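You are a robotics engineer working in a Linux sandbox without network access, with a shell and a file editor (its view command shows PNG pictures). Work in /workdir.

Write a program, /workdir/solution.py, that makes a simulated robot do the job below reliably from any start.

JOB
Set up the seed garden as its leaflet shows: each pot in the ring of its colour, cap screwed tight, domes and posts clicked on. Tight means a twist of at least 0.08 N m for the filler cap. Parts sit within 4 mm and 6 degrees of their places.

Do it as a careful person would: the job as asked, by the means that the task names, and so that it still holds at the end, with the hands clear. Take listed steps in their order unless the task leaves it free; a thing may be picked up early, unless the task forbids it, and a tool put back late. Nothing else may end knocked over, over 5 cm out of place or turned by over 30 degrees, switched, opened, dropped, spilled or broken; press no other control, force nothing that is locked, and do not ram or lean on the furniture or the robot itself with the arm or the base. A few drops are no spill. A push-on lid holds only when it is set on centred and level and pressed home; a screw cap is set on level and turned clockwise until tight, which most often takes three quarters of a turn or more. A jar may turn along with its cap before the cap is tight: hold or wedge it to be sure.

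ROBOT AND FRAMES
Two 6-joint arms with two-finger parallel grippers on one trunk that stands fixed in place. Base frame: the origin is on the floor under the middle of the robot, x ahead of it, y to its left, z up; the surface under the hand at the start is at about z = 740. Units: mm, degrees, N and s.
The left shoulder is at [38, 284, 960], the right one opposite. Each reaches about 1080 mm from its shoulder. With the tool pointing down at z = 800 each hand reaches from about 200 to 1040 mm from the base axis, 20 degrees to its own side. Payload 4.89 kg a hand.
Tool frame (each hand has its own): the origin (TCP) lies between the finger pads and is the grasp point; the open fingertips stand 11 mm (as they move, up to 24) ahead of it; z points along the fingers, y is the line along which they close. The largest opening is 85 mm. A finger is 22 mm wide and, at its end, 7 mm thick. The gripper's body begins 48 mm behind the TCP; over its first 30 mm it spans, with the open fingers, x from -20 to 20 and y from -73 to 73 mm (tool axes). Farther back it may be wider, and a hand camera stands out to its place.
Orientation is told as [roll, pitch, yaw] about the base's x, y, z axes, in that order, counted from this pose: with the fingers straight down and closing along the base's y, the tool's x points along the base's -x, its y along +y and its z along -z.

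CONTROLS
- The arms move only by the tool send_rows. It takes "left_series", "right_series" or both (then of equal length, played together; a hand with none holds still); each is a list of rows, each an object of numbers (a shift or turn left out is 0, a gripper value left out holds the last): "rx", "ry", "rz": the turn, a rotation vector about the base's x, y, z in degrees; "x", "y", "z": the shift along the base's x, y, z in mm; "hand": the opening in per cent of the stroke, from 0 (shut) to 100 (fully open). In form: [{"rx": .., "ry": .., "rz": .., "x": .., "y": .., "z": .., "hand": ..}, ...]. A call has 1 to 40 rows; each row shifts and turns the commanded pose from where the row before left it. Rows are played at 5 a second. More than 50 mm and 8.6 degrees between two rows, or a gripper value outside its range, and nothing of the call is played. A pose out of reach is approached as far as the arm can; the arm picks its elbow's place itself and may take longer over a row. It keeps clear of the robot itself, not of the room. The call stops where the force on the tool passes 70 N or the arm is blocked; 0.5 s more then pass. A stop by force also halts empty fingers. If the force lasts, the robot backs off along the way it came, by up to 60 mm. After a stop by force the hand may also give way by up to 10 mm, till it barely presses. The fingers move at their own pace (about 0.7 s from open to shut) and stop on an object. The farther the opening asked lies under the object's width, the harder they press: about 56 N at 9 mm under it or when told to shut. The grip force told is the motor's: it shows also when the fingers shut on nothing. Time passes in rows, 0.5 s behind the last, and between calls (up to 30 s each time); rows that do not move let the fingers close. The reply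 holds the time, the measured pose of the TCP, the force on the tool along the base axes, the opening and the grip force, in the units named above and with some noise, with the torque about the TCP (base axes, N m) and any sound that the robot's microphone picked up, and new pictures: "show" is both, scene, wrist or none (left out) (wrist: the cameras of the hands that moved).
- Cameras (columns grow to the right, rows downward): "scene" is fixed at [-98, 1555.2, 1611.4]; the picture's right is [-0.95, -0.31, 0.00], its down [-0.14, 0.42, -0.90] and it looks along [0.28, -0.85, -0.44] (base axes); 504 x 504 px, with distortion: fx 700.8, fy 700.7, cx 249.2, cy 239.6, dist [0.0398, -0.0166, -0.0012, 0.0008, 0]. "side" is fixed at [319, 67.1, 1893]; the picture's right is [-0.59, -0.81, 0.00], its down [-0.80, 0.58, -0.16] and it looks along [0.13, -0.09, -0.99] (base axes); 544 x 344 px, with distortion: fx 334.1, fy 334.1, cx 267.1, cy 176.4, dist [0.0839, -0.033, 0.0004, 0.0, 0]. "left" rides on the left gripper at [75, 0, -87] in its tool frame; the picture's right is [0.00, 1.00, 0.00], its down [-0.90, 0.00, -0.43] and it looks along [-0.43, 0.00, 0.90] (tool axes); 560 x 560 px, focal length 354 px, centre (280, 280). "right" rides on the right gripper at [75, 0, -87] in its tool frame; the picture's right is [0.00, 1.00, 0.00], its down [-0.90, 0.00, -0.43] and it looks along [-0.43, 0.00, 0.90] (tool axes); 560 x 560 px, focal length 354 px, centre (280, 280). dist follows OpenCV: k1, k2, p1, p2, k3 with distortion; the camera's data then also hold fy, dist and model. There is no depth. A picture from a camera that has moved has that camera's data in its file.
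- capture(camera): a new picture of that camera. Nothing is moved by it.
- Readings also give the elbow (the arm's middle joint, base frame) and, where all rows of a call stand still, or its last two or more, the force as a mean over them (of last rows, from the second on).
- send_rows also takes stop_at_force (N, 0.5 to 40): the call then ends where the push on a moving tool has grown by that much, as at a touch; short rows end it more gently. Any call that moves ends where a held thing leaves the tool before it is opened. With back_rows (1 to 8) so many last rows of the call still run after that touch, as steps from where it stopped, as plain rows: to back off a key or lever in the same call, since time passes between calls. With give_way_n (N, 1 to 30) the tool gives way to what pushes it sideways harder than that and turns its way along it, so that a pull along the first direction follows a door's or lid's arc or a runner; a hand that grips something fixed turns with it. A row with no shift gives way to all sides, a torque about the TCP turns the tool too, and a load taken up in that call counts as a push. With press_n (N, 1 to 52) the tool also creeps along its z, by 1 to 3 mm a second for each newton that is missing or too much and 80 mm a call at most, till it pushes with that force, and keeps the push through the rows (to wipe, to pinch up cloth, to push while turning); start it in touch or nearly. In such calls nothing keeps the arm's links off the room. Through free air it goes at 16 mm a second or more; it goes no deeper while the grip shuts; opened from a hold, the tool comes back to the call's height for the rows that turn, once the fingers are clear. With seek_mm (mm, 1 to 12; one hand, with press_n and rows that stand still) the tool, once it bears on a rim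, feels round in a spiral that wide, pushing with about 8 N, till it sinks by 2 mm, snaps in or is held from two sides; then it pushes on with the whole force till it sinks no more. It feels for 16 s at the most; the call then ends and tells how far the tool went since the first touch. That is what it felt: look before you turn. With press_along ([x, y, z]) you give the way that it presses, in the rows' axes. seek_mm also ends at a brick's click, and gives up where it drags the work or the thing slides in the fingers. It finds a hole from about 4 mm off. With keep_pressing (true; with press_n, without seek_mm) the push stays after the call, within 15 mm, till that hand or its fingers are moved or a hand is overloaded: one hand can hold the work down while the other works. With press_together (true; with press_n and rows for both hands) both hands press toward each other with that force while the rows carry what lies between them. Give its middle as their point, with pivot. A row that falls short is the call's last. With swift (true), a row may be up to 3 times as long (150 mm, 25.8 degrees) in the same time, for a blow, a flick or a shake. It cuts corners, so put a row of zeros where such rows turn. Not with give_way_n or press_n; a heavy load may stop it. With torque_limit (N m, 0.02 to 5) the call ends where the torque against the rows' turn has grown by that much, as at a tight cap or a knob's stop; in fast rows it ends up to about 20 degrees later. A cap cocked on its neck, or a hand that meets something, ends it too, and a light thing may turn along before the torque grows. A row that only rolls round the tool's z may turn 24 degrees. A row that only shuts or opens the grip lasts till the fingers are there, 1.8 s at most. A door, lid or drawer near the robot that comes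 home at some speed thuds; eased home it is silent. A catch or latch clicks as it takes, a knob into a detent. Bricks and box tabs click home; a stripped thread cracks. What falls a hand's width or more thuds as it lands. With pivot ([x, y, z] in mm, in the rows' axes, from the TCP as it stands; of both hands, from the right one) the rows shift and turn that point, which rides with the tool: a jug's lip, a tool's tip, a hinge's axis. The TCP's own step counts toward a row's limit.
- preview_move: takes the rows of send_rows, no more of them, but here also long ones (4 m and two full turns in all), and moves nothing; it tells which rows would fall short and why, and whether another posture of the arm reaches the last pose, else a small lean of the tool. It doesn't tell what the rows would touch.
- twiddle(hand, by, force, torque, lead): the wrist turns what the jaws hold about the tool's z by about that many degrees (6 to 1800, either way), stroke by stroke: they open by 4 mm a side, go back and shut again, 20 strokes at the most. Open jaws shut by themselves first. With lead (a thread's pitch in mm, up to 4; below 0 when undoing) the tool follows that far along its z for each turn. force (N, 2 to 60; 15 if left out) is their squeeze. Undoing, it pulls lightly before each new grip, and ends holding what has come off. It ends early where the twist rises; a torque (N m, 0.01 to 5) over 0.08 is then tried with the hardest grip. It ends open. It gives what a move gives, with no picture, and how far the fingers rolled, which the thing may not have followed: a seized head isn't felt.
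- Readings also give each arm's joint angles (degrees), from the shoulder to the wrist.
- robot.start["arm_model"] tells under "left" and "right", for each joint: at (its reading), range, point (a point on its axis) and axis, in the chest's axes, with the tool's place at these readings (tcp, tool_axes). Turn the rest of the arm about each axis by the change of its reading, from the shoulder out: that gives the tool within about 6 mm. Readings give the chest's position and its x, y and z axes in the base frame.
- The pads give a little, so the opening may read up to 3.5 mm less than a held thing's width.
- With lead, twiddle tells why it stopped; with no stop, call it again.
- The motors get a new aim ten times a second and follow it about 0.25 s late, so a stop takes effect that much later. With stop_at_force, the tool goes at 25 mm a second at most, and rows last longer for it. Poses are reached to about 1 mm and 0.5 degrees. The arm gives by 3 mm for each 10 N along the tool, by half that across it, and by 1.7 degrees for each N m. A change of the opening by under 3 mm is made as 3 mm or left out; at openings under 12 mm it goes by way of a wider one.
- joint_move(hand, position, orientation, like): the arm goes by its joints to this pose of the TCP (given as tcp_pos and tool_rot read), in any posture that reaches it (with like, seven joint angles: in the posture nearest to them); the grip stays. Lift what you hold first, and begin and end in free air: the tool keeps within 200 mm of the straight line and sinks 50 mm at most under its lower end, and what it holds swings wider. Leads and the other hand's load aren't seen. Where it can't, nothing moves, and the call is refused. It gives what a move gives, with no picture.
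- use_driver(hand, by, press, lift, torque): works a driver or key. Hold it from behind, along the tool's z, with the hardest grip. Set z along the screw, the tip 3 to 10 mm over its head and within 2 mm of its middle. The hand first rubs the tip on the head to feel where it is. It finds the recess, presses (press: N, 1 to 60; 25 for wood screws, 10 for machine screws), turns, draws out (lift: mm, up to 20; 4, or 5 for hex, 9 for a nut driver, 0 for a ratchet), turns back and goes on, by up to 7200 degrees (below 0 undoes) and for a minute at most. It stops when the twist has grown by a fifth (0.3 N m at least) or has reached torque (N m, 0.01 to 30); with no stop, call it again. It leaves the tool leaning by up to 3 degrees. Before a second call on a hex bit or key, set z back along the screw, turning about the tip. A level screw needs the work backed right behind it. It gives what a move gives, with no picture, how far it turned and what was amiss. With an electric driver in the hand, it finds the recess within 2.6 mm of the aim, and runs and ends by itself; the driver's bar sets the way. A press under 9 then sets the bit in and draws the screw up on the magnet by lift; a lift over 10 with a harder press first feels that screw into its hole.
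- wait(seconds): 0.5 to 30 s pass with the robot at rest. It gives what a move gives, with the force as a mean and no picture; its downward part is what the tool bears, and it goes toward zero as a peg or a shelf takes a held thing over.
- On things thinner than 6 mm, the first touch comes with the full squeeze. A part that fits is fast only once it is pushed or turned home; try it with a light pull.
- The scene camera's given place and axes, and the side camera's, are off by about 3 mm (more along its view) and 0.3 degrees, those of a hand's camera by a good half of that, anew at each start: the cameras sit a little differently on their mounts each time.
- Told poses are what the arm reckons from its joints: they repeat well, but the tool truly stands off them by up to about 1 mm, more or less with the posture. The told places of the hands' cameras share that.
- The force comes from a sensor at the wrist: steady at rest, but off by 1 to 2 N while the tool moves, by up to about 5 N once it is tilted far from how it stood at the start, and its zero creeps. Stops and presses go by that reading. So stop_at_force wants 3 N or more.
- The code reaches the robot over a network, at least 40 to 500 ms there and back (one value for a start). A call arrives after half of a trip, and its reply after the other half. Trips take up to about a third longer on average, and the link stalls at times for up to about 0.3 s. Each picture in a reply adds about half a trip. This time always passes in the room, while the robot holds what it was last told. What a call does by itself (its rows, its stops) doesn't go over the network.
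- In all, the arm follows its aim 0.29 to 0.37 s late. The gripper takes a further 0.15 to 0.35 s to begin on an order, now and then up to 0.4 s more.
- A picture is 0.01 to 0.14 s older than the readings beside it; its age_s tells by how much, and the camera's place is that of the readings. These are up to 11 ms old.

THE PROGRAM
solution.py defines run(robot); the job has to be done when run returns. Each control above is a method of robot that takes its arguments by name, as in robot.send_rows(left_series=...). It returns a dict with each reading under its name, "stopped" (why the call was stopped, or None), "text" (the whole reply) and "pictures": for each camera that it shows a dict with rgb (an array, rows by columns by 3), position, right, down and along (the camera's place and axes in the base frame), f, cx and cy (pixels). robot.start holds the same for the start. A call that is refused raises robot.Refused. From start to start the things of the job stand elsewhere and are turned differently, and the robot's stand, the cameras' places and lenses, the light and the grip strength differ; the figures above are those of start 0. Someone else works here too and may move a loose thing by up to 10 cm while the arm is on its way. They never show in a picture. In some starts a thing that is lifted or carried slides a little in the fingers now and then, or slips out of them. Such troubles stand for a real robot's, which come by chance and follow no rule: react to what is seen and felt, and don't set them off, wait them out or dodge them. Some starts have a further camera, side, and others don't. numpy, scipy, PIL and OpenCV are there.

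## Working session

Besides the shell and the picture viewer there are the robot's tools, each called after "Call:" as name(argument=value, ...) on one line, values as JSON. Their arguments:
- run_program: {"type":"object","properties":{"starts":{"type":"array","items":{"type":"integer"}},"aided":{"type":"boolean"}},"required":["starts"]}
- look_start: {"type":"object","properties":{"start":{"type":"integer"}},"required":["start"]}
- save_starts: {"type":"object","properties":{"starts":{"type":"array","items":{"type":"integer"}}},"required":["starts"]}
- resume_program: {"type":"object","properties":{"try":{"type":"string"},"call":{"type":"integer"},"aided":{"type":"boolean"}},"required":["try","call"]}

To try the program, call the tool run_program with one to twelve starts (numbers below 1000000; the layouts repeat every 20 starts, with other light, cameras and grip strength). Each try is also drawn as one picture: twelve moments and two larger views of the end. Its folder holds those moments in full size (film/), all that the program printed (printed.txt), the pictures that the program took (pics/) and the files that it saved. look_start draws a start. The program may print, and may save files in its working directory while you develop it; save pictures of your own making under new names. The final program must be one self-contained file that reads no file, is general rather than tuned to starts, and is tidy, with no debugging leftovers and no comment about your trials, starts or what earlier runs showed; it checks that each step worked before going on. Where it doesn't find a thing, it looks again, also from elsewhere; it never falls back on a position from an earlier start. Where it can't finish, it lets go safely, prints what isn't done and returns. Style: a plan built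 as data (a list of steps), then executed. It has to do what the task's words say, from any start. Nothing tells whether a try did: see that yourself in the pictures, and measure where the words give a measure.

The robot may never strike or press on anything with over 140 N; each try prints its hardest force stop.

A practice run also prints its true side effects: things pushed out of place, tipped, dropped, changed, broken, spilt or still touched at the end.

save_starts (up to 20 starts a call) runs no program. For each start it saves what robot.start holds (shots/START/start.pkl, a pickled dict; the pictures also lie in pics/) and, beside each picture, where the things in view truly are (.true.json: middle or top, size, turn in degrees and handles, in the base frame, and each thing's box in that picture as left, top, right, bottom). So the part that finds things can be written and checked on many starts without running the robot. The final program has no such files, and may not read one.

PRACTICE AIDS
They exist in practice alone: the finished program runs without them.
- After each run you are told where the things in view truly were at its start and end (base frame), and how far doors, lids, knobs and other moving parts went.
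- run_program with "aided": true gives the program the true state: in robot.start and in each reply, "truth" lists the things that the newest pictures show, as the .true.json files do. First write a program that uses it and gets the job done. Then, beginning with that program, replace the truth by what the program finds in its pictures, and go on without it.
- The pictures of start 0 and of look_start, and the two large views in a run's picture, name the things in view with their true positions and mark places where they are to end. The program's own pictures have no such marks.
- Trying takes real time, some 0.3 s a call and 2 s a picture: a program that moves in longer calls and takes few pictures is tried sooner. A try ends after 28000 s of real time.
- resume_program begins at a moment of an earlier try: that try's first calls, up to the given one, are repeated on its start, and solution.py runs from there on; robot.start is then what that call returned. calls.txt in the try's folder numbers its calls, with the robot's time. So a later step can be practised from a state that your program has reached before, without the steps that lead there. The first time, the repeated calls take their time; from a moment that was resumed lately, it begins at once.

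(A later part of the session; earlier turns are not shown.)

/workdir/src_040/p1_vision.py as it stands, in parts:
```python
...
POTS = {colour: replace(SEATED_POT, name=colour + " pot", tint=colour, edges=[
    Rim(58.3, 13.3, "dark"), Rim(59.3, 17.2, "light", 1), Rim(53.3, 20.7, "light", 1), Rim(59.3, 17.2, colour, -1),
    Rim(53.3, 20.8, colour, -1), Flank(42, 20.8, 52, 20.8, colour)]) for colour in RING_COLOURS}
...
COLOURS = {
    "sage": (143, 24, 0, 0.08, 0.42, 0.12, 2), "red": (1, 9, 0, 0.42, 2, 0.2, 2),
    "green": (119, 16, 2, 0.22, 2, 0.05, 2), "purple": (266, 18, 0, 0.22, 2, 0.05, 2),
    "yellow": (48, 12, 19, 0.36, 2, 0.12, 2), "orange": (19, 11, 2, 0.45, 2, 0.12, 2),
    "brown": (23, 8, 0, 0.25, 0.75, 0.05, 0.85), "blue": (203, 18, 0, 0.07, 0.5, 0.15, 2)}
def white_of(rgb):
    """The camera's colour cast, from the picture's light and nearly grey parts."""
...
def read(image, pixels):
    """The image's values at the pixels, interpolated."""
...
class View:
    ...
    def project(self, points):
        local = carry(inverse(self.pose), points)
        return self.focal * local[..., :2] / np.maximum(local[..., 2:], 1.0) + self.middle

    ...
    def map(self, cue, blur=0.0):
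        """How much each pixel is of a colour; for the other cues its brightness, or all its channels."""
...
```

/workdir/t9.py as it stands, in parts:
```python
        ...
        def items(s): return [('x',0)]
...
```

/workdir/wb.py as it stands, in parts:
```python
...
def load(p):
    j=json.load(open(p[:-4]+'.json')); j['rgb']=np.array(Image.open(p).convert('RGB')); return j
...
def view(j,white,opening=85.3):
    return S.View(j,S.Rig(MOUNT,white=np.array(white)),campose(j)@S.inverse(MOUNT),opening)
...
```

```bash
cd /workdir && cat > wb2.py <<'E'
from wb import *
def lg(c): c=np.array(c,float); return np.round(100*np.log([c[0]/c[1],c[2]/c[1]])).astype(int)
def grip(rgb): return np.r_[rgb[520:556,200:360].reshape(-1,3),rgb[500:556,5:60].reshape(-1,3),rgb[500:556,500:555].reshape(-1,3)].mean(0)
for d in sorted(glob.glob('runs/033_*')+glob.glob('runs/040_*')):
    for side in ('left','right'):
        P=sorted(glob.glob(f'{d}/pics/*_{side}.png'))[:26]
        I=[np.array(Image.open(p).convert('RGB')) for p in P]
        W=np.array([lg(S.white_of(i)) for i in I]); G=np.array([lg(grip(i)) for i in I])
        print(d[-3:],side[0],'first',W[1],'start',W[0],'med',np.median(W,0),'min',W.min(0),'max',W.max(0),'| grip',G[0],G[1],np.median(G,0),np.round(grip(I[1])[1]))
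E
python3 wb2.py
```

```text
200 l first [-2  2] start [-2  2] med [-3.  3.] min [-3  2] max [-2  4] | grip [-5  7] [-5  8] [-5.5  7. ] 35.0
200 r first [-1 -4] start [-1 -4] med [-2. -4.] min [-2 -5] max [-1 -3] | grip [-5  0] [-5  0] [-3. -4.] 30.0
221 l first [  3 -10] start [  3 -10] med [  3. -10.] min [  3 -11] max [ 4 -9] | grip [  4 -16] [  4 -16] [  4. -17.] 30.0
221 r first [  1 -11] start [  2 -11] med [  1.5 -10.5] min [ -5 -12] max [ 2 -3] | grip [  1 -13] [  0 -13] [  1.  -13.5] 31.0
242 l first [ 2 -4] start [ 3 -4] med [ 2. -4.] min [ 2 -5] max [ 3 -3] | grip [ 3 -6] [ 3 -6] [ 2.5 -7. ] 40.0
242 r first [-1 -2] start [-1 -2] med [-2.  0.] min [-2 -2] max [-1  0] | grip [-2 -5] [-3 -3] [-2.  -3.5] 32.0
263 l first [ 1 -6] start [ 1 -6] med [ 0. -6.] min [-1 -7] max [ 1 -4] | grip [ -2 -10] [ 0 -7] [-1. -9.] 35.0
263 r first [ 2 -7] start [ 2 -7] med [ 2. -5.] min [ 2 -7] max [ 3 -5] | grip [ 0 -8] [ 0 -9] [ 1. -8.] 34.0
284 l first [ 9 -9] start [ 9 -9] med [ 8. -9.] min [ 8 -9] max [ 9 -8] | grip [ 12 -15] [ 12 -14] [ 12. -15.] 38.0
284 r first [ 3 -7] start [ 3 -8] med [ 2. -6.] min [ 1 -8] max [ 3 -5] | grip [  5 -11] [  4 -10] [ 4.  -9.5] 39.0
305 l first [ 1 -1] start [ 1 -2] med [ 0. -1.] min [-11  -8] max [1 0] | grip [-2 -4] [ 0 -2] [-1. -2.] 27.0
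305 r first [ 0 -2] start [ 0 -3] med [ 0. -1.] min [-1 -3] max [ 0 -1] | grip [-1 -2] [-2 -3] [-1. -3.] 38.0
326 l first [  5 -11] start [  5 -11] med [  4.  -10.5] min [  3 -12] max [  5 -10] | grip [  5 -14] [  4 -13] [  5. -15.] 52.0
326 r first [  3 -10] start [  3 -10] med [ 2. -9.] min [  2 -10] max [ 3 -7] | grip [  4 -13] [  3 -12] [  3. -13.] 40.0
347 l first [ 5 -8] start [  5 -10] med [ 4. -8.] min [ -5 -14] max [ 5 -7] | grip [  6 -10] [  7 -10] [  5.  -11.5] 34.0
347 r first [ 0 -6] start [ 0 -6] med [ 0. -5.] min [-1 -6] max [ 0 -4] | grip [ 0 -7] [-1 -6] [-1. -7.] 35.0
368 l first [ 6 -9] start [ 7 -9] med [ 6. -8.] min [  5 -10] max [ 7 -7] | grip [  6 -10] [ 5 -7] [  6. -11.] 33.0
368 r first [ 4 -9] start [  5 -10] med [ 4. -9.] min [  2 -10] max [ 5 -7] | grip [ 2 -9] [ 2 -8] [  5.  -11.5] 26.0
389 l first [  5 -12] start [  5 -12] med [  4. -12.] min [  3 -12] max [  5 -10] | grip [  4 -16] [  4 -14] [  5.  -17.5] 33.0
389 r first [  4 -12] start [  4 -12] med [  3. -11.] min [  3 -13] max [  5 -10] | grip [  4 -16] [  3 -14] [  4. -17.] 37.0
410 l first [-1  2] start [-1  2] med [-1.  2.] min [-1  2] max [-1  3] | grip [-2  1] [-2  2] [-3.  2.] 25.0
410 r first [ 2 -4] start [ 2 -4] med [ 2. -2.] min [ 1 -4] max [ 2 -2] | grip [ 2 -6] [ 1 -4] [ 2. -6.] 28.0
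432 l first [ 0 -6] start [ 0 -7] med [ 0. -6.] min [-1 -7] max [ 0 -5] | grip [  3 -11] [  3 -13] [  2. -12.] 25.0
432 r first [ 1 -6] start [ 1 -7] med [ 1. -6.] min [ 1 -7] max [ 1 -6] | grip [  4 -11] [  3 -11] [  3. -10.] 40.0
611 l first [ 2 -5] start [ 2 -6] med [ 1. -4.] min [-10 -11] max [ 2 -3] | grip [ 1 -6] [ 2 -6] [ 1.  -6.5] 32.0
611 r first [-5 -1] start [-5 -1] med [-5.5 -0.5] min [-10  -2] max [-5  2] | grip [-7 -3] [-8 -1] [-9. -1.] 32.0
612 l first [ 0 -5] start [ 0 -5] med [ 0. -5.] min [-1 -7] max [ 1 -4] | grip [ 1 -7] [ 1 -7] [ 0. -8.] 33.0
612 r first [ 1 -7] start [ 1 -7] med [ 0. -5.] min [-2 -7] max [ 1 -1] | grip [ 3 -8] [ 0 -8] [  2. -11.] 38.0
613 l first [ 2 -5] start [ 2 -6] med [ 1. -5.] min [ 1 -7] max [ 2 -4] | grip [ 0 -7] [ 0 -5] [ 1. -8.] 23.0
613 r first [ 2 -5] start [ 2 -5] med [ 1.  -3.5] min [ 0 -5] max [ 2 -1] | grip [ 0 -2] [-1 -3] [ 1.  -4.5] 30.0
614 l first [ 4 -4] start [ 4 -5] med [ 3. -3.] min [ 3 -5] max [ 4 -2] | grip [ 4 -5] [ 4 -3] [ 4. -5.] 44.0
614 r first [ 0 -2] start [ 0 -2] med [ 0. -1.] min [-2 -2] max [0 0] | grip [ 1 -3] [ 0 -2] [-1. -1.] 25.0
615 l first [ 1 -6] start [ 1 -6] med [ 0. -5.] min [-11 -12] max [ 1 -4] | grip [-1 -7] [-1 -6] [-1. -7.] 43.0
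615 r first [ 6 -8] start [ 7 -8] med [ 6. -7.] min [ 5 -8] max [ 7 -6] | grip [  7 -10] [ 6 -9] [  7.5 -10. ] 39.0
616 l first [ 2 -3] start [ 2 -4] med [ 1. -3.] min [ 0 -5] max [ 2 -2] | grip [ 0 -7] [ 0 -6] [ 0. -6.] 37.0
616 r first [-3 -4] start [-3 -4] med [-3. -2.] min [-4 -4] max [-3 -1] | grip [-6 -7] [-7 -4] [-5. -6.] 25.0
617 l first [ 1 -8] start [ 2 -8] med [ 1. -6.] min [ -3 -11] max [ 2 -6] | grip [ 1 -9] [ 0 -8] [ 0.  -9.5] 45.0
617 r first [ 0 -7] start [ 0 -8] med [ 0. -5.] min [-1 -8] max [ 1 -4] | grip [ -3 -11] [ -2 -10] [  0. -10.] 29.0
618 l first [ 2 -6] start [ 2 -5] med [ 1. -5.] min [-10 -13] max [ 2 -4] | grip [ 1 -7] [ 1 -5] [ 1. -7.] 64.0
618 r first [ 3 -6] start [ 3 -6] med [ 3. -5.] min [ 2 -6] max [ 3 -3] | grip [ 2 -5] [ 2 -5] [ 2.  -7.5] 40.0
619 l first [ 0 -3] start [-1 -3] med [-1. -2.] min [-2 -4] max [ 0 -1] | grip [-3 -3] [-2 -2] [-3. -3.] 31.0
619 r first [ 3 -6] start [ 4 -6] med [ 3. -6.] min [-13  -7] max [4 4] | grip [ 3 -7] [ 3 -7] [ 3. -7.] 43.0
620 l first [ 3 -6] start [ 3 -5] med [ 2. -5.] min [-10 -13] max [ 3 -4] | grip [ 3 -8] [ 4 -8] [ 3. -8.] 37.0
620 r first [  0 -10] start [  1 -10] med [ 0. -9.] min [ -2 -10] max [ 1 -5] | grip [  1 -14] [  0 -13] [  1. -14.] 31.0
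623 l first [  6 -15] start [  6 -15] med [  5. -15.] min [  5 -16] max [  6 -15] | grip [  5 -21] [  7 -21] [  6. -21.] 32.0
623 r first [ -2 -21] start [  8 -14] med [  0.5 -19.5] min [ -2 -22] max [ 10 -13] | grip [ 14 -20] [ 12 -20] [ 13. -19.] 32.0
627 l first [ 2 -8] start [ 1 -6] med [ 1. -7.] min [ -8 -13] max [ 2 -5] | grip [ 0 -6] [ 0 -4] [ 0. -7.] 60.0
627 r first [-1 -6] start [-1 -5] med [-1. -6.] min [-1 -7] max [ 0 -5] | grip [-5  1] [-4  0] [-2.  -5.5] 51.0
```

```bash
cd /workdir && cat > wb3.py <<'E'
from wb import *
def lg(c): c=np.array(c,float); return np.round(100*np.log([c[0]/c[1],c[2]/c[1]]),1)
def white_new(rgb):
    hand = rgb[-36:].reshape(-1, 3)
    hand = hand[hand.sum(axis=1) <= np.median(hand.sum(axis=1))].mean(axis=0)
    cast = (hand / hand.mean()) ** 0.7
    pixels = rgb[::4, ::4].reshape(-1, 3).astype(float)
    pixels = pixels[(pixels.max(axis=1) < 245) & (pixels.max(axis=1) > 90)]
    casts = pixels / pixels.mean(axis=1, keepdims=True)
    for tolerance in (0.06, 0.04, 0.03):
        cast = np.median(np.vstack([cast, casts[np.linalg.norm(casts - cast, axis=1) < tolerance]]), axis=0)
    return cast
if __name__=='__main__':
  for d in sorted(glob.glob('runs/033_*')+glob.glob('runs/040_*')):
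    for side in ('left','right'):
        P=sorted(glob.glob(f'{d}/pics/*_{side}.png'))[:26]
        I=[np.array(Image.open(p).convert('RGB')) for p in P]
        O=np.array([lg(S.white_of(i)) for i in I[:2]]); W=np.array([lg(white_new(i)) for i in I])
        print(d[-3:],side[0],'old',O[1],'new',W[1],'med',np.median(W,0).round(1),'min',W.min(0),'max',W.max(0))
E
python3 wb3.py
```

```text
200 l old [-2.3  2.2] new [-2.3  2.2] med [-2.7  2.6] min [-3.5  1.7] max [-2.3  3.9]
200 r old [-1.3 -4. ] new [-1.3 -3.9] med [-1.7 -3.9] min [-2.1 -5. ] max [-1.  -2.9]
221 l old [  3.2 -10. ] new [  3.9 -11.9] med [  3.2 -10.9] min [  2.7 -28.1] max [  8.8 -10. ]
221 r old [  1.4 -10.9] new [  1.6 -10.9] med [  1.6 -10.7] min [  1.1 -12.3] max [  2.2 -10.1]
242 l old [ 2.5 -4. ] new [ 3.2 -5. ] med [ 2.2 -3.9] min [ 1.7 -7.5] max [ 3.4 -2.9]
242 r old [-1.5 -1.6] new [-1.2 -2. ] med [-1.8 -0.5] min [-2.3 -3.6] max [-0.9  0.2]
263 l old [ 0.6 -5.8] new [ 1.2 -7. ] med [ 0.1 -5.8] min [-0.6 -7. ] max [ 1.2 -4.6]
263 r old [ 1.9 -6.9] new [ 2.  -6.7] med [ 2.  -5.9] min [ 1.7 -7.7] max [ 2.7 -5.1]
284 l old [ 8.7 -8.9] new [ 9.2 -9.6] med [ 8.6 -8.9] min [  7.9 -25.8] max [14.6 -8.1]
284 r old [ 2.5 -6.9] new [ 2.8 -7.1] med [ 2.  -5.8] min [  1.3 -10. ] max [ 4.  -4.7]
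305 l old [ 0.8 -1.3] new [ 1.1 -1.9] med [ 0.3 -1.1] min [-0.6 -2.2] max [ 1.7 -0.1]
305 r old [-0.1 -2.3] new [-0.  -2.3] med [-0.2 -1.4] min [-0.6 -3. ] max [ 0.4 -1. ]
326 l old [  5.  -11.4] new [  5.2 -11.9] med [  4.3 -10.9] min [  3.8 -23.6] max [  8.5 -10.2]
326 r old [ 2.9 -9.9] new [  3. -10.] med [ 2.6 -9.2] min [  2.1 -10.9] max [ 3.1 -8.5]
347 l old [ 4.9 -7.6] new [ 5.3 -8.5] med [ 4.6 -8. ] min [ 3.9 -9.7] max [ 5.5 -7. ]
347 r old [ 0.1 -5.9] new [ 0.3 -6.1] med [ 0.1 -5.5] min [-0.5 -7.4] max [ 0.4 -4.2]
368 l old [ 6.4 -8.8] new [ 6.6 -9.1] med [ 6.  -8.6] min [ 5.3 -9.6] max [ 7.1 -7.3]
368 r old [ 4.4 -9.5] new [ 4.5 -9.6] med [ 4.4 -9.5] min [  2.3 -10.4] max [ 4.7 -6.8]
389 l old [  4.8 -11.8] new [  5.2 -12.6] med [  4.4 -11.8] min [  3.7 -12.6] max [  5.2 -10.9]
389 r old [  4.  -12.5] new [  4.  -12.8] med [  3.8 -11.8] min [  2.9 -13.2] max [  4.5 -10.4]
410 l old [-0.7  2.2] new [-0.6  1.7] med [-1.  2.] min [-1.6  1.6] max [-0.6  2.9]
410 r old [ 2.1 -3.9] new [ 2.1 -4. ] med [ 1.7 -2.5] min [ 1.  -4.6] max [ 2.5 -1.8]
432 l old [-0.2 -5.7] new [-0.  -6.1] med [-0.2 -5.8] min [ -0.9 -10.1] max [ 1.6 -5.1]
432 r old [ 1.  -6.4] new [ 1.7 -7. ] med [ 1.6 -6.9] min [ 1.4 -7.1] max [ 1.7 -6.5]
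611 l old [ 2.3 -5.1] new [ 2.5 -5.5] med [ 1.2 -3.8] min [ 0.4 -5.8] max [ 2.5 -2.9]
611 r old [-5.2 -1.3] new [-4.9 -1.3] med [-5.1 -0.8] min [-5.8 -2.2] max [-4.3  0.3]
612 l old [ 0.5 -5.4] new [ 0.6 -5.3] med [ 0.4 -4.8] min [-0.3 -7.7] max [ 1.6 -4. ]
612 r old [ 0.5 -6.6] new [ 0.8 -6.6] med [ 0.1 -5.2] min [-0.6 -7.9] max [ 1.3 -3.9]
613 l old [ 1.6 -5. ] new [ 2.  -5.8] med [ 1.5 -5.2] min [ 0.8 -6.4] max [ 2.4 -4.4]
613 r old [ 1.9 -4.5] new [ 2.  -4.6] med [ 1.6 -3.9] min [ 0.4 -5.8] max [ 2.3 -1.3]
614 l old [ 3.7 -3.7] new [ 4.1 -4.3] med [ 3.2 -3.1] min [ 2.4 -4.8] max [ 4.5 -2.1]
614 r old [ 0.1 -1.8] new [ 0.3 -1.8] med [ 0.  -1.5] min [-0.5 -2.5] max [ 0.6 -0.9]
615 l old [ 0.9 -5.8] new [ 1.1 -6.1] med [ 0.1 -4.8] min [-0.8 -6.3] max [ 1.1 -3.9]
615 r old [ 5.9 -7.9] new [ 6.3 -7.9] med [ 6.2 -7.6] min [ 5.6 -9.5] max [ 6.8 -6.8]
616 l old [ 1.5 -3.5] new [ 1.8 -4.5] med [ 1.2 -3.5] min [ 0.4 -5. ] max [ 2.  -2.7]
616 r old [-3.3 -3.7] new [-3.2 -3.9] med [-3.5 -2.6] min [-4.3 -4.9] max [-2.9 -1.8]
617 l old [ 1.5 -7.6] new [ 1.6 -8. ] med [ 0.6 -6.8] min [ 0.1 -8.5] max [ 1.6 -6. ]
617 r old [ 0.1 -7.4] new [ 0.2 -7.8] med [-0.1 -6.2] min [-0.6 -9.8] max [ 1.2 -4.8]
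618 l old [ 2.3 -6.1] new [ 2.5 -6.4] med [ 1.4 -5.2] min [ -9.1 -11.5] max [ 3.  -4.1]
618 r old [ 2.8 -5.7] new [ 2.9 -5.7] med [ 2.9 -5. ] min [ 2.2 -6.1] max [ 3.5 -3.8]
619 l old [-0.2 -3. ] new [-0.1 -3.3] med [-1.2 -1.9] min [-1.9 -3.5] max [-0.1 -1. ]
619 r old [ 3.1 -5.9] new [ 3.2 -5.9] med [ 3.4 -5.9] min [ 2.8 -6.9] max [ 4.  -5.3]
620 l old [ 2.9 -6.1] new [ 3.2 -6.4] med [ 2.3 -5.2] min [ 1.4 -7.5] max [ 3.7 -4.4]
620 r old [ 0.5 -9.9] new [  0.7 -10.1] med [ 0.1 -9.3] min [ -0.4 -11.8] max [ 1.3 -8.5]
623 l old [  5.5 -15. ] new [  6.1 -15.9] med [  5.4 -15.6] min [  5.2 -16.5] max [  6.4 -15.2]
623 r old [ -1.7 -21.1] new [ 11.4 -15.8] med [ 11.4 -15.7] min [ 11.2 -16.5] max [ 11.7 -15.4]
627 l old [ 1.6 -7.6] new [ 1.7 -7.7] med [ 1.  -6.6] min [-0.4 -8.7] max [ 2.  -5.4]
627 r old [-0.8 -5.6] new [-0.7 -4.7] med [-0.6 -5.9] min [-1. -7.] max [-0.2 -4.6]
```

```bash
cd /workdir && cat > wb4.py <<'E'
from wb3 import *
out={}
names={'seed sponge':('brown',S.SPONGE),'sprouting dome':('blue',S.DOME),**{c+' net pot':(c,S.POTS[c]) for c in S.RING_COLOURS}}
import os
for s in sorted(map(int,os.listdir('shots'))):
    p=f'shots/{s}/pics/000_right.png'; j=load(p); T=json.load(open(p[:-4]+'.true.json'))['things']
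    w=white_new(j['rgb']); v=view(j,w); hsv=cv2.cvtColor(v.rgb,cv2.COLOR_RGB2HSV)
    for t in T:
        if t['name'] in names:
            c,sh=names[t['name']]; px=v.project(sh.crown+[*t['centre'][:2],750]); ok=S.read(v.free,px)>.99
            if ok.mean()<.95: continue
            rgb=S.read(v.rgb,px[ok]); h=cv2.cvtColor(np.median(rgb,0)[None,None].astype(np.float32),cv2.COLOR_RGB2HSV)[0,0]
            out.setdefault(c,[]).append((*h,S.read(v.map(c),px[ok]).mean(),s,*lg(w)))
for c,a in out.items():
    a=np.array(a); print(c,S.COLOURS[c],len(a))
    for k,n in enumerate(('hue','sat','val','share')): print('   ',n,np.round(np.percentile(a[:,k],[0,5,50,95,100]),2), 'min at',int(a[a[:,k].argmin(),4]),'max at',int(a[a[:,k].argmax(),4]))
    print('    cast',a[:,5:].min(0),a[:,5:].max(0))
E
python3 wb4.py; cat runs/040_start615/calls.txt | sed -n 1,90p | tr '\n' ';'
```

```text
brown (23, 8, 0, 0.25, 0.75, 0.05, 0.85) 80
    hue [21.59 23.97 25.55 26.9  28.73] min at 17 max at 113
    sat [0.34 0.35 0.38 0.41 0.42] min at 4 max at 14
    val [0.24 0.26 0.37 0.49 0.54] min at 107 max at 3
    share [0.75 0.82 0.97 1.   1.  ] min at 114 max at 8
    cast [ -3.8 -13.6] [11.7  1.6]
yellow (48, 12, 19, 0.36, 2, 0.12, 2) 33
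    hue [41.66 42.47 44.85 47.96 48.48] min at 7 max at 118
    sat [0.49 0.5  0.59 0.7  0.75] min at 103 max at 12
    val [0.38 0.39 0.65 0.82 0.85] min at 113 max at 119
    share [0.96 0.97 1.   1.   1.  ] min at 12 max at 2
    cast [ -3.8 -13.6] [11.7 -0.5]
green (119, 16, 2, 0.22, 2, 0.05, 2) 18
    hue [108.03 112.77 122.   129.   131.2 ] min at 102 max at 19
    sat [0.22 0.23 0.31 0.42 0.43] min at 3 max at 102
    val [0.24 0.25 0.41 0.59 0.61] min at 7 max at 3
    share [0.69 0.72 0.86 0.97 0.97] min at 18 max at 16
    cast [ -2.8 -13.6] [10.  -0.7]
orange (19, 11, 2, 0.45, 2, 0.12, 2) 10
    hue [18.72 19.1  20.52 22.79 23.39] min at 112 max at 19
    sat [0.47 0.47 0.56 0.64 0.66] min at 18 max at 12
    val [0.46 0.47 0.69 0.82 0.87] min at 12 max at 3
    share [0.74 0.77 0.91 0.99 0.99] min at 112 max at 12
    cast [ -0.7 -10.6] [ 5.6 -0.5]
blue (203, 18, 0, 0.07, 0.5, 0.15, 2) 43
    hue [203.07 204.84 206.38 208.92 209.35] min at 108 max at 107
    sat [0.21 0.21 0.25 0.27 0.28] min at 12 max at 16
    val [0.45 0.53 0.68 0.92 0.95] min at 14 max at 3
    share [0.91 0.97 1.   1.   1.  ] min at 104 max at 3
    cast [ -3.8 -13.6] [11.7  1.6]
purple (266, 18, 0, 0.22, 2, 0.05, 2) 2
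    hue [262.83 263.04 264.92 266.8  267.01] min at 112 max at 12
    sat [0.37 0.38 0.39 0.4  0.4 ] min at 12 max at 112
    val [0.39 0.39 0.44 0.49 0.5 ] min at 12 max at 112
    share [0.94 0.95 0.97 1.   1.  ] min at 12 max at 112
    cast [-0.6 -5.1] [ 1.8 -0.5]
1 2.3 s send_rows;2 2.4 s preview_move;3 4.0 s send_rows;4 4.1 s capture;5 21.2 s preview_move;6 23.5 s send_rows;7 23.6 s capture;8 33.3 s preview_move;9 35.6 s send_rows;10 35.7 s capture;11 43.4 s send_rows;12 43.5 s preview_move;13 46.0 s send_rows;14 46.1 s capture;15 52.2 s send_rows;16 52.3 s preview_move;17 55.8 s send_rows;18 55.9 s capture;19 56.1 s preview_move;20 58.6 s send_rows;21 58.7 s capture;22 58.9 s preview_move;23 62.4 s send_rows;24 62.5 s capture;25 62.7 s preview_move;26 66.4 s send_rows;27 66.6 s capture;28 66.7 s preview_move;29 68.5 s send_rows;30 68.6 s capture;31 70.1 s preview_move;32 73.7 s send_rows;33 73.8 s capture;34 75.4 s send_rows;35 79.5 s send_rows;36 79.7 s capture;37 83.3 s send_rows;38 85.2 s send_rows;39 85.3 s preview_move;40 85.6 s preview_move;41 90.7 s send_rows;42 90.8 s capture;43 91.7 s preview_move;44 93.2 s send_rows;45 95.7 s send_rows;46 95.8 s capture;47 96.2 s preview_move;48 97.5 s send_rows;49 100.3 s send_rows;50 102.0 s send_rows;51 103.8 s send_rows;52 103.9 s capture;53 104.1 s preview_move;54 106.2 s send_rows;55 106.3 s capture;56 106.8 s preview_move;57 110.5 s send_rows;58 110.6 s capture;59 112.3 s send_rows;60 116.7 s send_rows;61 117.0 s capture;62 120.4 s send_rows;63 122.3 s send_rows;64 122.4 s preview_move;65 122.5 s preview_move;66 128.2 s send_rows;67 128.3 s capture;68 129.2 s preview_move;69 132.8 s send_rows;70 132.9 s capture;71 133.2 s preview_move;72 134.6 s send_rows;73 135.9 s send_rows;74 140.9 s send_rows;75 142.8 s send_rows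;76 144.4 s send_rows;77 144.5 s capture;78 144.7 s preview_move;79 147.2 s send_rows;80 147.3 s capture;81 149.0 s preview_move;82 152.9 s send_rows;83 153.1 s capture;84 154.6 s send_rows;85 161.4 s send_rows;86 161.5 s capture;87 164.3 s send_rows;88 166.2 s send_rows;89 166.3 s preview_move;90 166.4 s preview_move;
```

View /workdir/runs/040_start615/film.png

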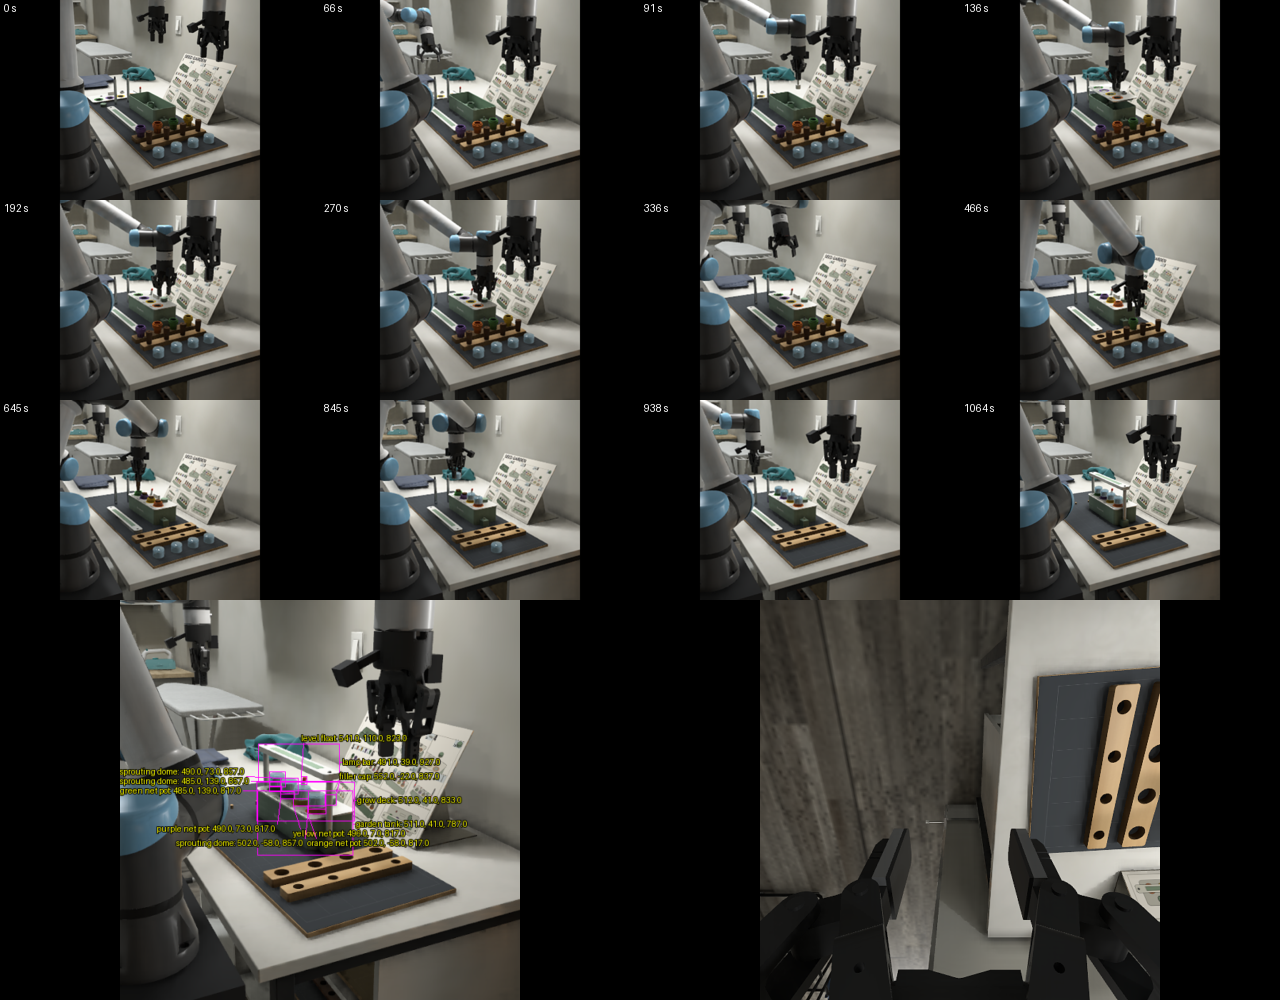

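```bash
cd /workdir && python3 - <<'E'
from PIL import Image
import json,glob
d='runs/040_start615/pics/'
P=sorted(glob.glob(d+'*_left.png'))
print([p[-12:-9] for p in P[:26]])
P=P[9:21]
W=Image.new('RGB',(4*460,3*460))
for i,p in enumerate(P):
    W.paste(Image.open(p).resize((460,460)),((i%4)*460,(i//4)*460))
    j=json.load(open(p[:-4]+'.json')); print(p[-12:],j['position'])
W.save('t.png')
E
cat > solution.py <<'E'
def run(robot):
    print("\n".join(l for l in robot.start["text"].splitlines() if not l.startswith(("right", "chest"))))
E
```

```text
['000', '004', '008', '012', '022', '026', '029', '033', '036', '040', '044', '052', '056', '064', '067', '071', '075', '082', '085', '094', '097', '101', '105', '112', '116', '129']
040_left.png [500.7, 328.5, 1036.5]
044_left.png [498.2, 326.7, 959.5]
052_left.png [512.9, 111.3, 1014.2]
056_left.png [467.6, 105.7, 967.0]
064_left.png [467.8, 105.4, 976.2]
067_left.png [508.7, 109.5, 1039.3]
071_left.png [349.8, 407.2, 994.8]
075_left.png [350.6, 407.9, 912.3]
082_left.png [466.3, -19.8, 1123.8]
085_left.png [537.1, 119.0, 999.4]
094_left.png [538.1, 118.7, 973.5]
097_left.png [510.4, 99.8, 1157.0]
```

View /workdir/t.png

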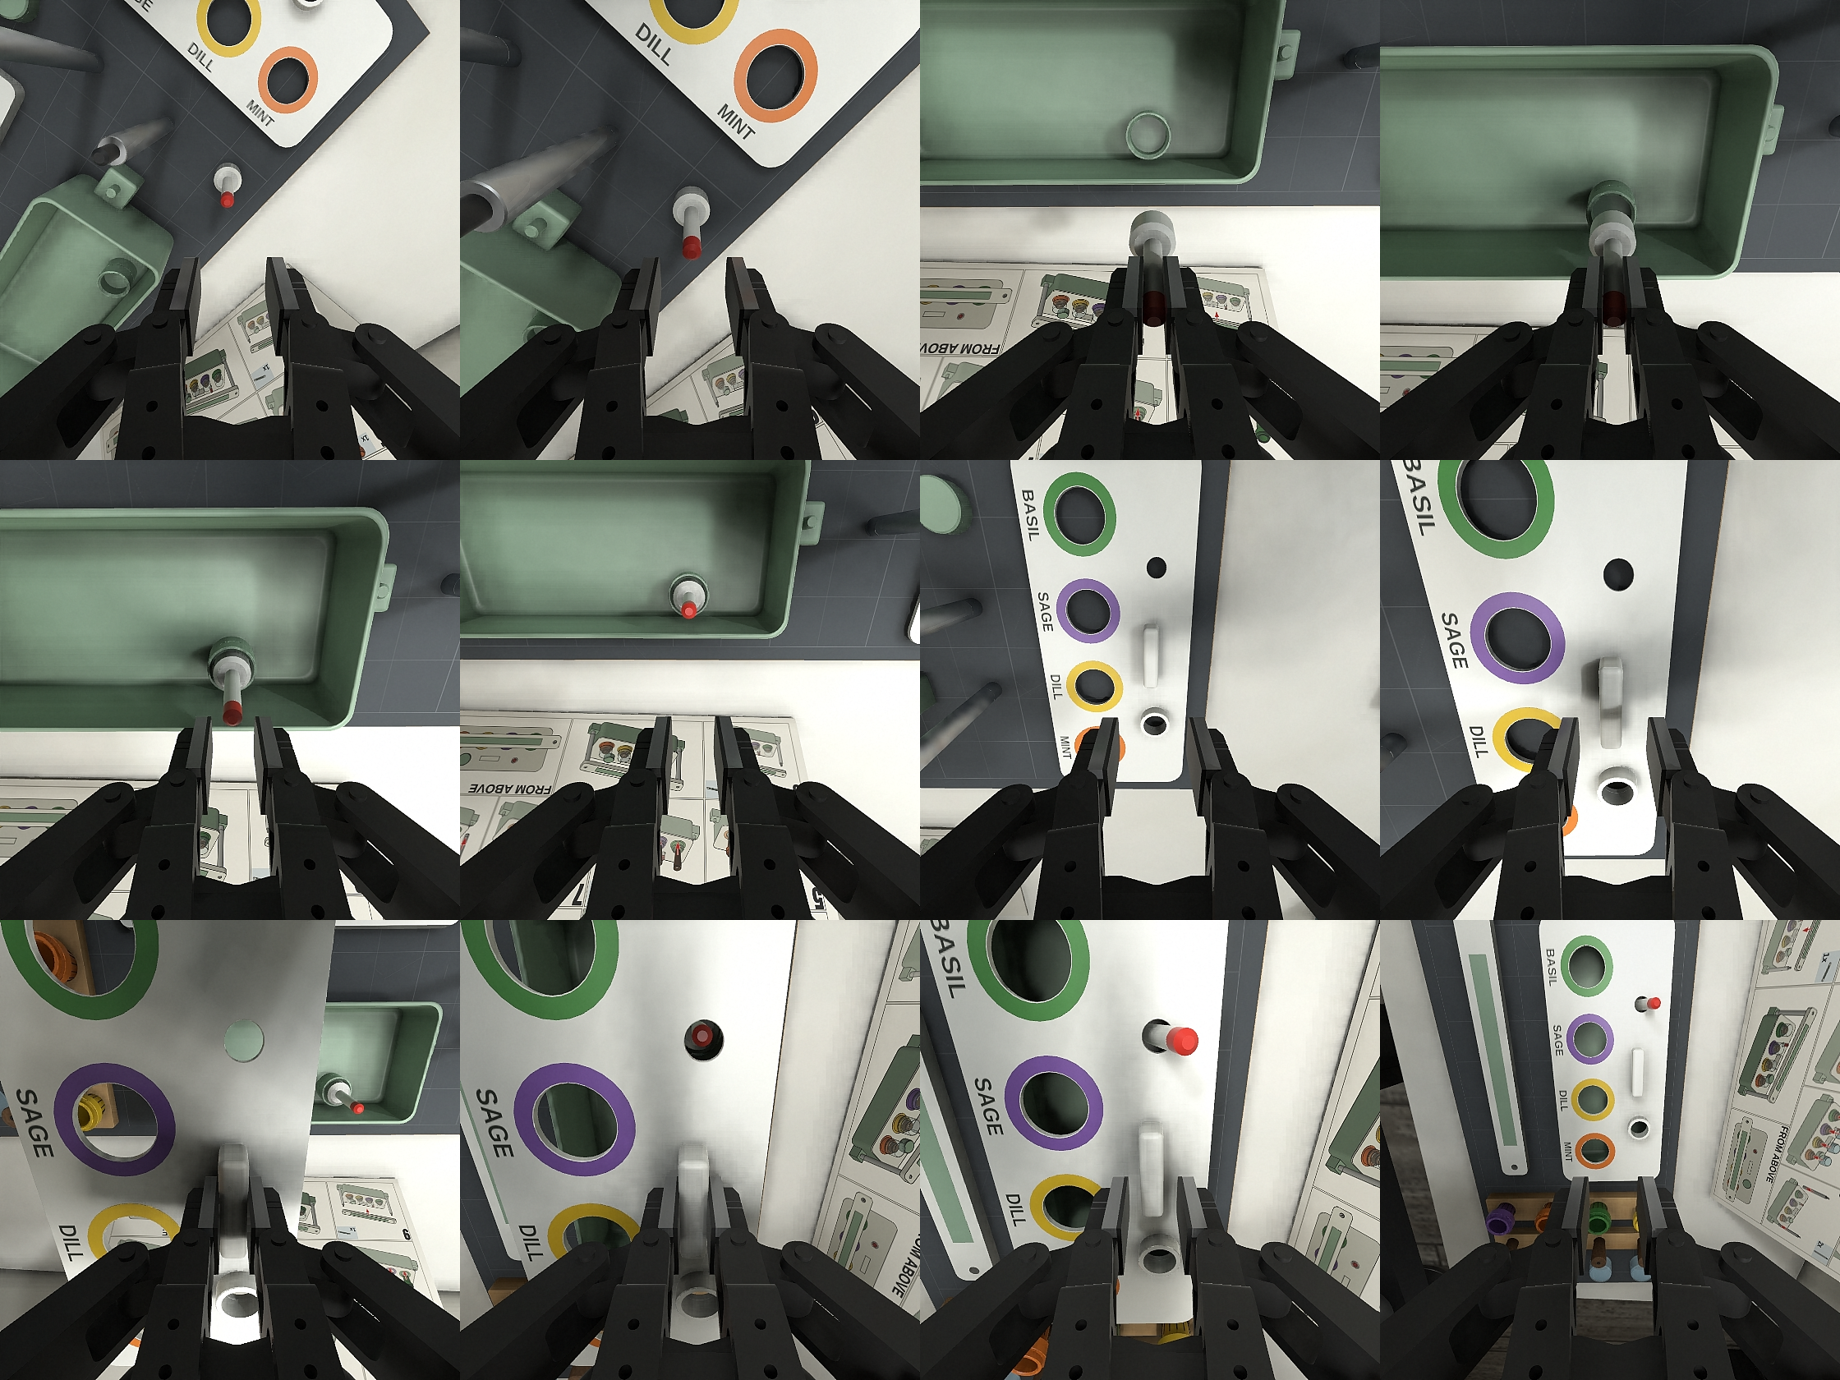

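Call:
resume_program(try="runs/040_start615", call=49)

```text
start 615: the program ran to its end; ended at 100 s after 0 calls; force stops 0; side effects: sowing float is still touched; picture: runs/042_start615/film.png
truly, at the start (base frame, mm): garden tank middle [511.0, 42.0, 787.0], turned -86.0 degrees; level float middle [549.0, 274.0, 790.0], turned -86.0 degrees; grow deck middle [426.0, 382.0, 765.0], turned 4.0 degrees; green net pot middle [506.0, -194.0, 780.0], turned -86.0 degrees; seed sponge middle [360.0, -275.0, 783.0], turned -86.0 degrees; purple net pot middle [355.0, -205.0, 780.0], turned -86.0 degrees; seed sponge middle [436.0, -269.0, 783.0], turned -86.0 degrees; yellow net pot middle [582.0, -188.0, 780.0], turned -86.0 degrees; seed sponge middle [512.0, -263.0, 783.0], turned -86.0 degrees; orange net pot middle [431.0, -199.0, 780.0], turned -86.0 degrees; seed sponge middle [587.0, -258.0, 783.0], turned -86.0 degrees; lamp bar middle [361.0, 31.0, 757.0], turned -86.0 degrees; filler cap middle [330.0, 258.0, 758.0], turned -86.0 degrees; sprouting dome middle [365.0, -344.0, 765.0], turned -86.0 degrees; sprouting dome middle [441.0, -339.0, 765.0], turned -86.0 degrees; sprouting dome middle [517.0, -333.0, 765.0], turned -86.0 degrees
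truly, at the end (base frame, mm): garden tank middle [511.0, 42.0, 787.0], turned -86.0 degrees; level float middle [541.0, 111.0, 812.0], turned -37.0 degrees; grow deck middle [426.0, 382.0, 765.0], turned 4.0 degrees; green net pot middle [506.0, -194.0, 780.0], turned -86.0 degrees; seed sponge middle [360.0, -275.0, 783.0], turned -86.0 degrees; purple net pot middle [355.0, -205.0, 780.0], turned -86.0 degrees; seed sponge middle [436.0, -269.0, 783.0], turned -86.0 degrees; yellow net pot middle [582.0, -188.0, 780.0], turned -86.0 degrees; seed sponge middle [512.0, -263.0, 783.0], turned -86.0 degrees; orange net pot middle [431.0, -199.0, 780.0], turned -86.0 degrees; seed sponge middle [587.0, -258.0, 783.0], turned -86.0 degrees; lamp bar middle [361.0, 31.0, 757.0], turned -86.0 degrees; filler cap middle [330.0, 258.0, 758.0], turned -86.0 degrees; sprouting dome middle [365.0, -344.0, 765.0], turned -86.0 degrees; sprouting dome middle [441.0, -339.0, 765.0], turned -86.0 degrees; sprouting dome middle [517.0, -333.0, 765.0], turned -86.0 degrees
time_s: 100.3
left_tcp_pos: [541.5, 111.2, 844.6]
left_tool_rot: [-0.1, 0.1, 4.1]
left_force: [-0.6, -0.5, 1.3]
left_wrist_torque: [0.07, -0.11, 0.03]
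left_grip_width: 9.5
left_grasp_force: 44.0
left_joint angles: [19.1, 23.1, 0.0, 109.3, 132.4, 89.9, 23.2]
left_elbow: [214.9, 359.2, 1351.1]
left joints allow a turn about the tool's z of: [190.0, -150.0]
stopped in row 11 (left hand): the force on the tool changed by as much as was asked; the commanded pose now lies on the row's line, as far along as the tool got
```

```bash
cd /workdir && cp final_040.py solution.py && cat > fl.py <<'E'
from wb3 import *
d=sys.argv[1]; xy=np.array(list(map(float,sys.argv[2:4])))
for p in sorted(glob.glob(d+'/pics/*_left.png')+glob.glob(d+'/pics/*_right.png')):
    j=load(p); v=view(j,white_new(j['rgb']),30)
    zs=np.arange(830,875,.5); px=v.project(np.c_[np.tile(xy,(len(zs),1)),zs])
    if not ((px>5)&(px<555)).all(): continue
    r=S.read(v.map('red',1),px)>.5
    if r.sum()>3 and np.linalg.norm(px[-1]-px[0])>20: print(p[-13:],'red from',zs[r].min(),'to',zs[r].max(),'span px',round(np.linalg.norm(px[-1]-px[0])))
E
python3 fl.py runs/040_start615 541 110.5 | awk '{printf "%s %s-%s (%s); ", $1,$4,$6,$9}'
```

```text
/064_left.png 836.5-859.5 (57); /082_left.png 841.0-861.0 (28); 288_right.png 857.0-874.5 (37); 293_right.png 854.0-873.5 (54); 299_right.png 853.5-871.5 (81); 302_right.png 858.0-874.5 (34); 319_right.png 858.0-869.0 (57); 327_right.png 852.5-865.0 (81); 330_right.png 856.0-874.5 (36); 397_right.png 858.0-874.5 (36); 411_right.png 858.5-874.5 (33); 424_right.png 857.5-874.5 (25); 439_right.png 857.0-874.5 (33); 580_right.png 863.0-867.5 (64); /671_left.png 872.0-874.5 (25); 
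```

```bash
cd /workdir && python3 - <<'E'
from PIL import Image
import json,glob
d='runs/040_start615/pics/'
P=sorted(glob.glob(d+'*_left.png')+glob.glob(d+'*_right.png'))
P=[p for p in P if 97<=int(p.split('/')[-1][:3])<=262]
print([p.split('/')[-1][:5] for p in P])
P=P[:20]
W=Image.new('RGB',(5*380,4*380))
for i,p in enumerate(P):
    W.paste(Image.open(p).resize((380,380)),((i%5)*380,(i//5)*380))
W.save('t.png')
E
sed -n 90,260p runs/040_start615/calls.txt | awk '{printf "%s:%s:%s ", $1,int($2),substr($4,1,4)}'
```

```text
['097_l', '101_l', '105_l', '112_l', '116_l', '129_l', '142_l', '155_l', '168_l', '193_l', '196_l', '197_l', '200_l', '201_l', '205_l', '209_r', '212_r', '215_r', '219_r', '222_r', '225_r', '228_r', '235_r', '239_r', '246_r', '249_r', '252_r', '255_r', '262_r']
90:166:prev 91:172:send 92:172:capt 93:173:prev 94:174:send 95:176:send 96:176:capt 97:176:prev 98:177:send 99:179:send 100:181:send 101:182:wait 102:183:wait 103:185:wait 104:188:send 105:190:send 106:191:send 107:191:capt 108:197:send 109:199:send 110:201:send 111:202:wait 112:203:wait 113:204:wait 114:213:send 115:215:send 116:217:send 117:218:send 118:218:capt 119:224:send 120:226:send 121:228:send 122:229:wait 123:230:wait 124:231:wait 125:240:send 126:242:send 127:244:send 128:245:send 129:245:capt 130:251:send 131:253:send 132:255:send 133:256:wait 134:257:wait 135:258:wait 136:267:send 137:270:send 138:271:send 139:272:send 140:273:capt 141:278:send 142:280:send 143:282:send 144:283:wait 145:284:wait 146:285:wait 147:287:send 148:288:send 149:289:wait 150:290:wait 151:291:wait 152:292:send 153:293:wait 154:294:wait 155:295:wait 156:297:send 157:298:wait 158:299:wait 159:300:wait 160:302:send 161:304:send 162:305:send 163:305:capt 164:306:prev 165:308:send 166:308:capt 167:311:capt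 168:311:prev 169:312:send 170:312:capt 171:314:capt 172:314:prev 173:316:send 174:316:capt 175:322:send 176:322:prev 177:326:send 178:326:capt 179:326:prev 180:328:send 181:328:capt 182:328:prev 183:332:send 184:332:capt 185:332:prev 186:336:send 187:336:capt 188:336:prev 189:338:send 190:338:capt 191:340:prev 192:344:send 193:345:capt 194:348:send 195:352:send 196:352:capt 197:356:send 198:358:send 199:358:prev 200:358:prev 201:362:send 202:362:capt 203:363:prev 204:365:send 205:366:send 206:366:capt 207:367:prev 208:368:send 209:374:send 210:376:send 211:377:send 212:377:capt 213:377:prev 214:380:send 215:380:capt 216:381:prev 217:383:send 218:383:capt 219:386:send 220:390:send 221:390:capt 222:393:send 223:395:send 224:395:prev 225:396:prev 226:399:send 227:399:capt 228:400:prev 229:401:send 230:403:send 231:403:capt 232:404:prev 233:405:send 234:411:send 235:412:send 236:414:send 237:414:capt 238:414:prev 239:416:send 240:417:capt 241:418:prev 242:420:send 243:420:capt 244:423:send 245:427:send 246:427:capt 247:431:send 248:432:send 249:433:prev 250:433:prev 251:437:send 252:438:capt 253:438:prev 254:440:send 255:442:send 256:442:capt 257:442:prev 258:443:send 259:449:send 260:451:send 
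```

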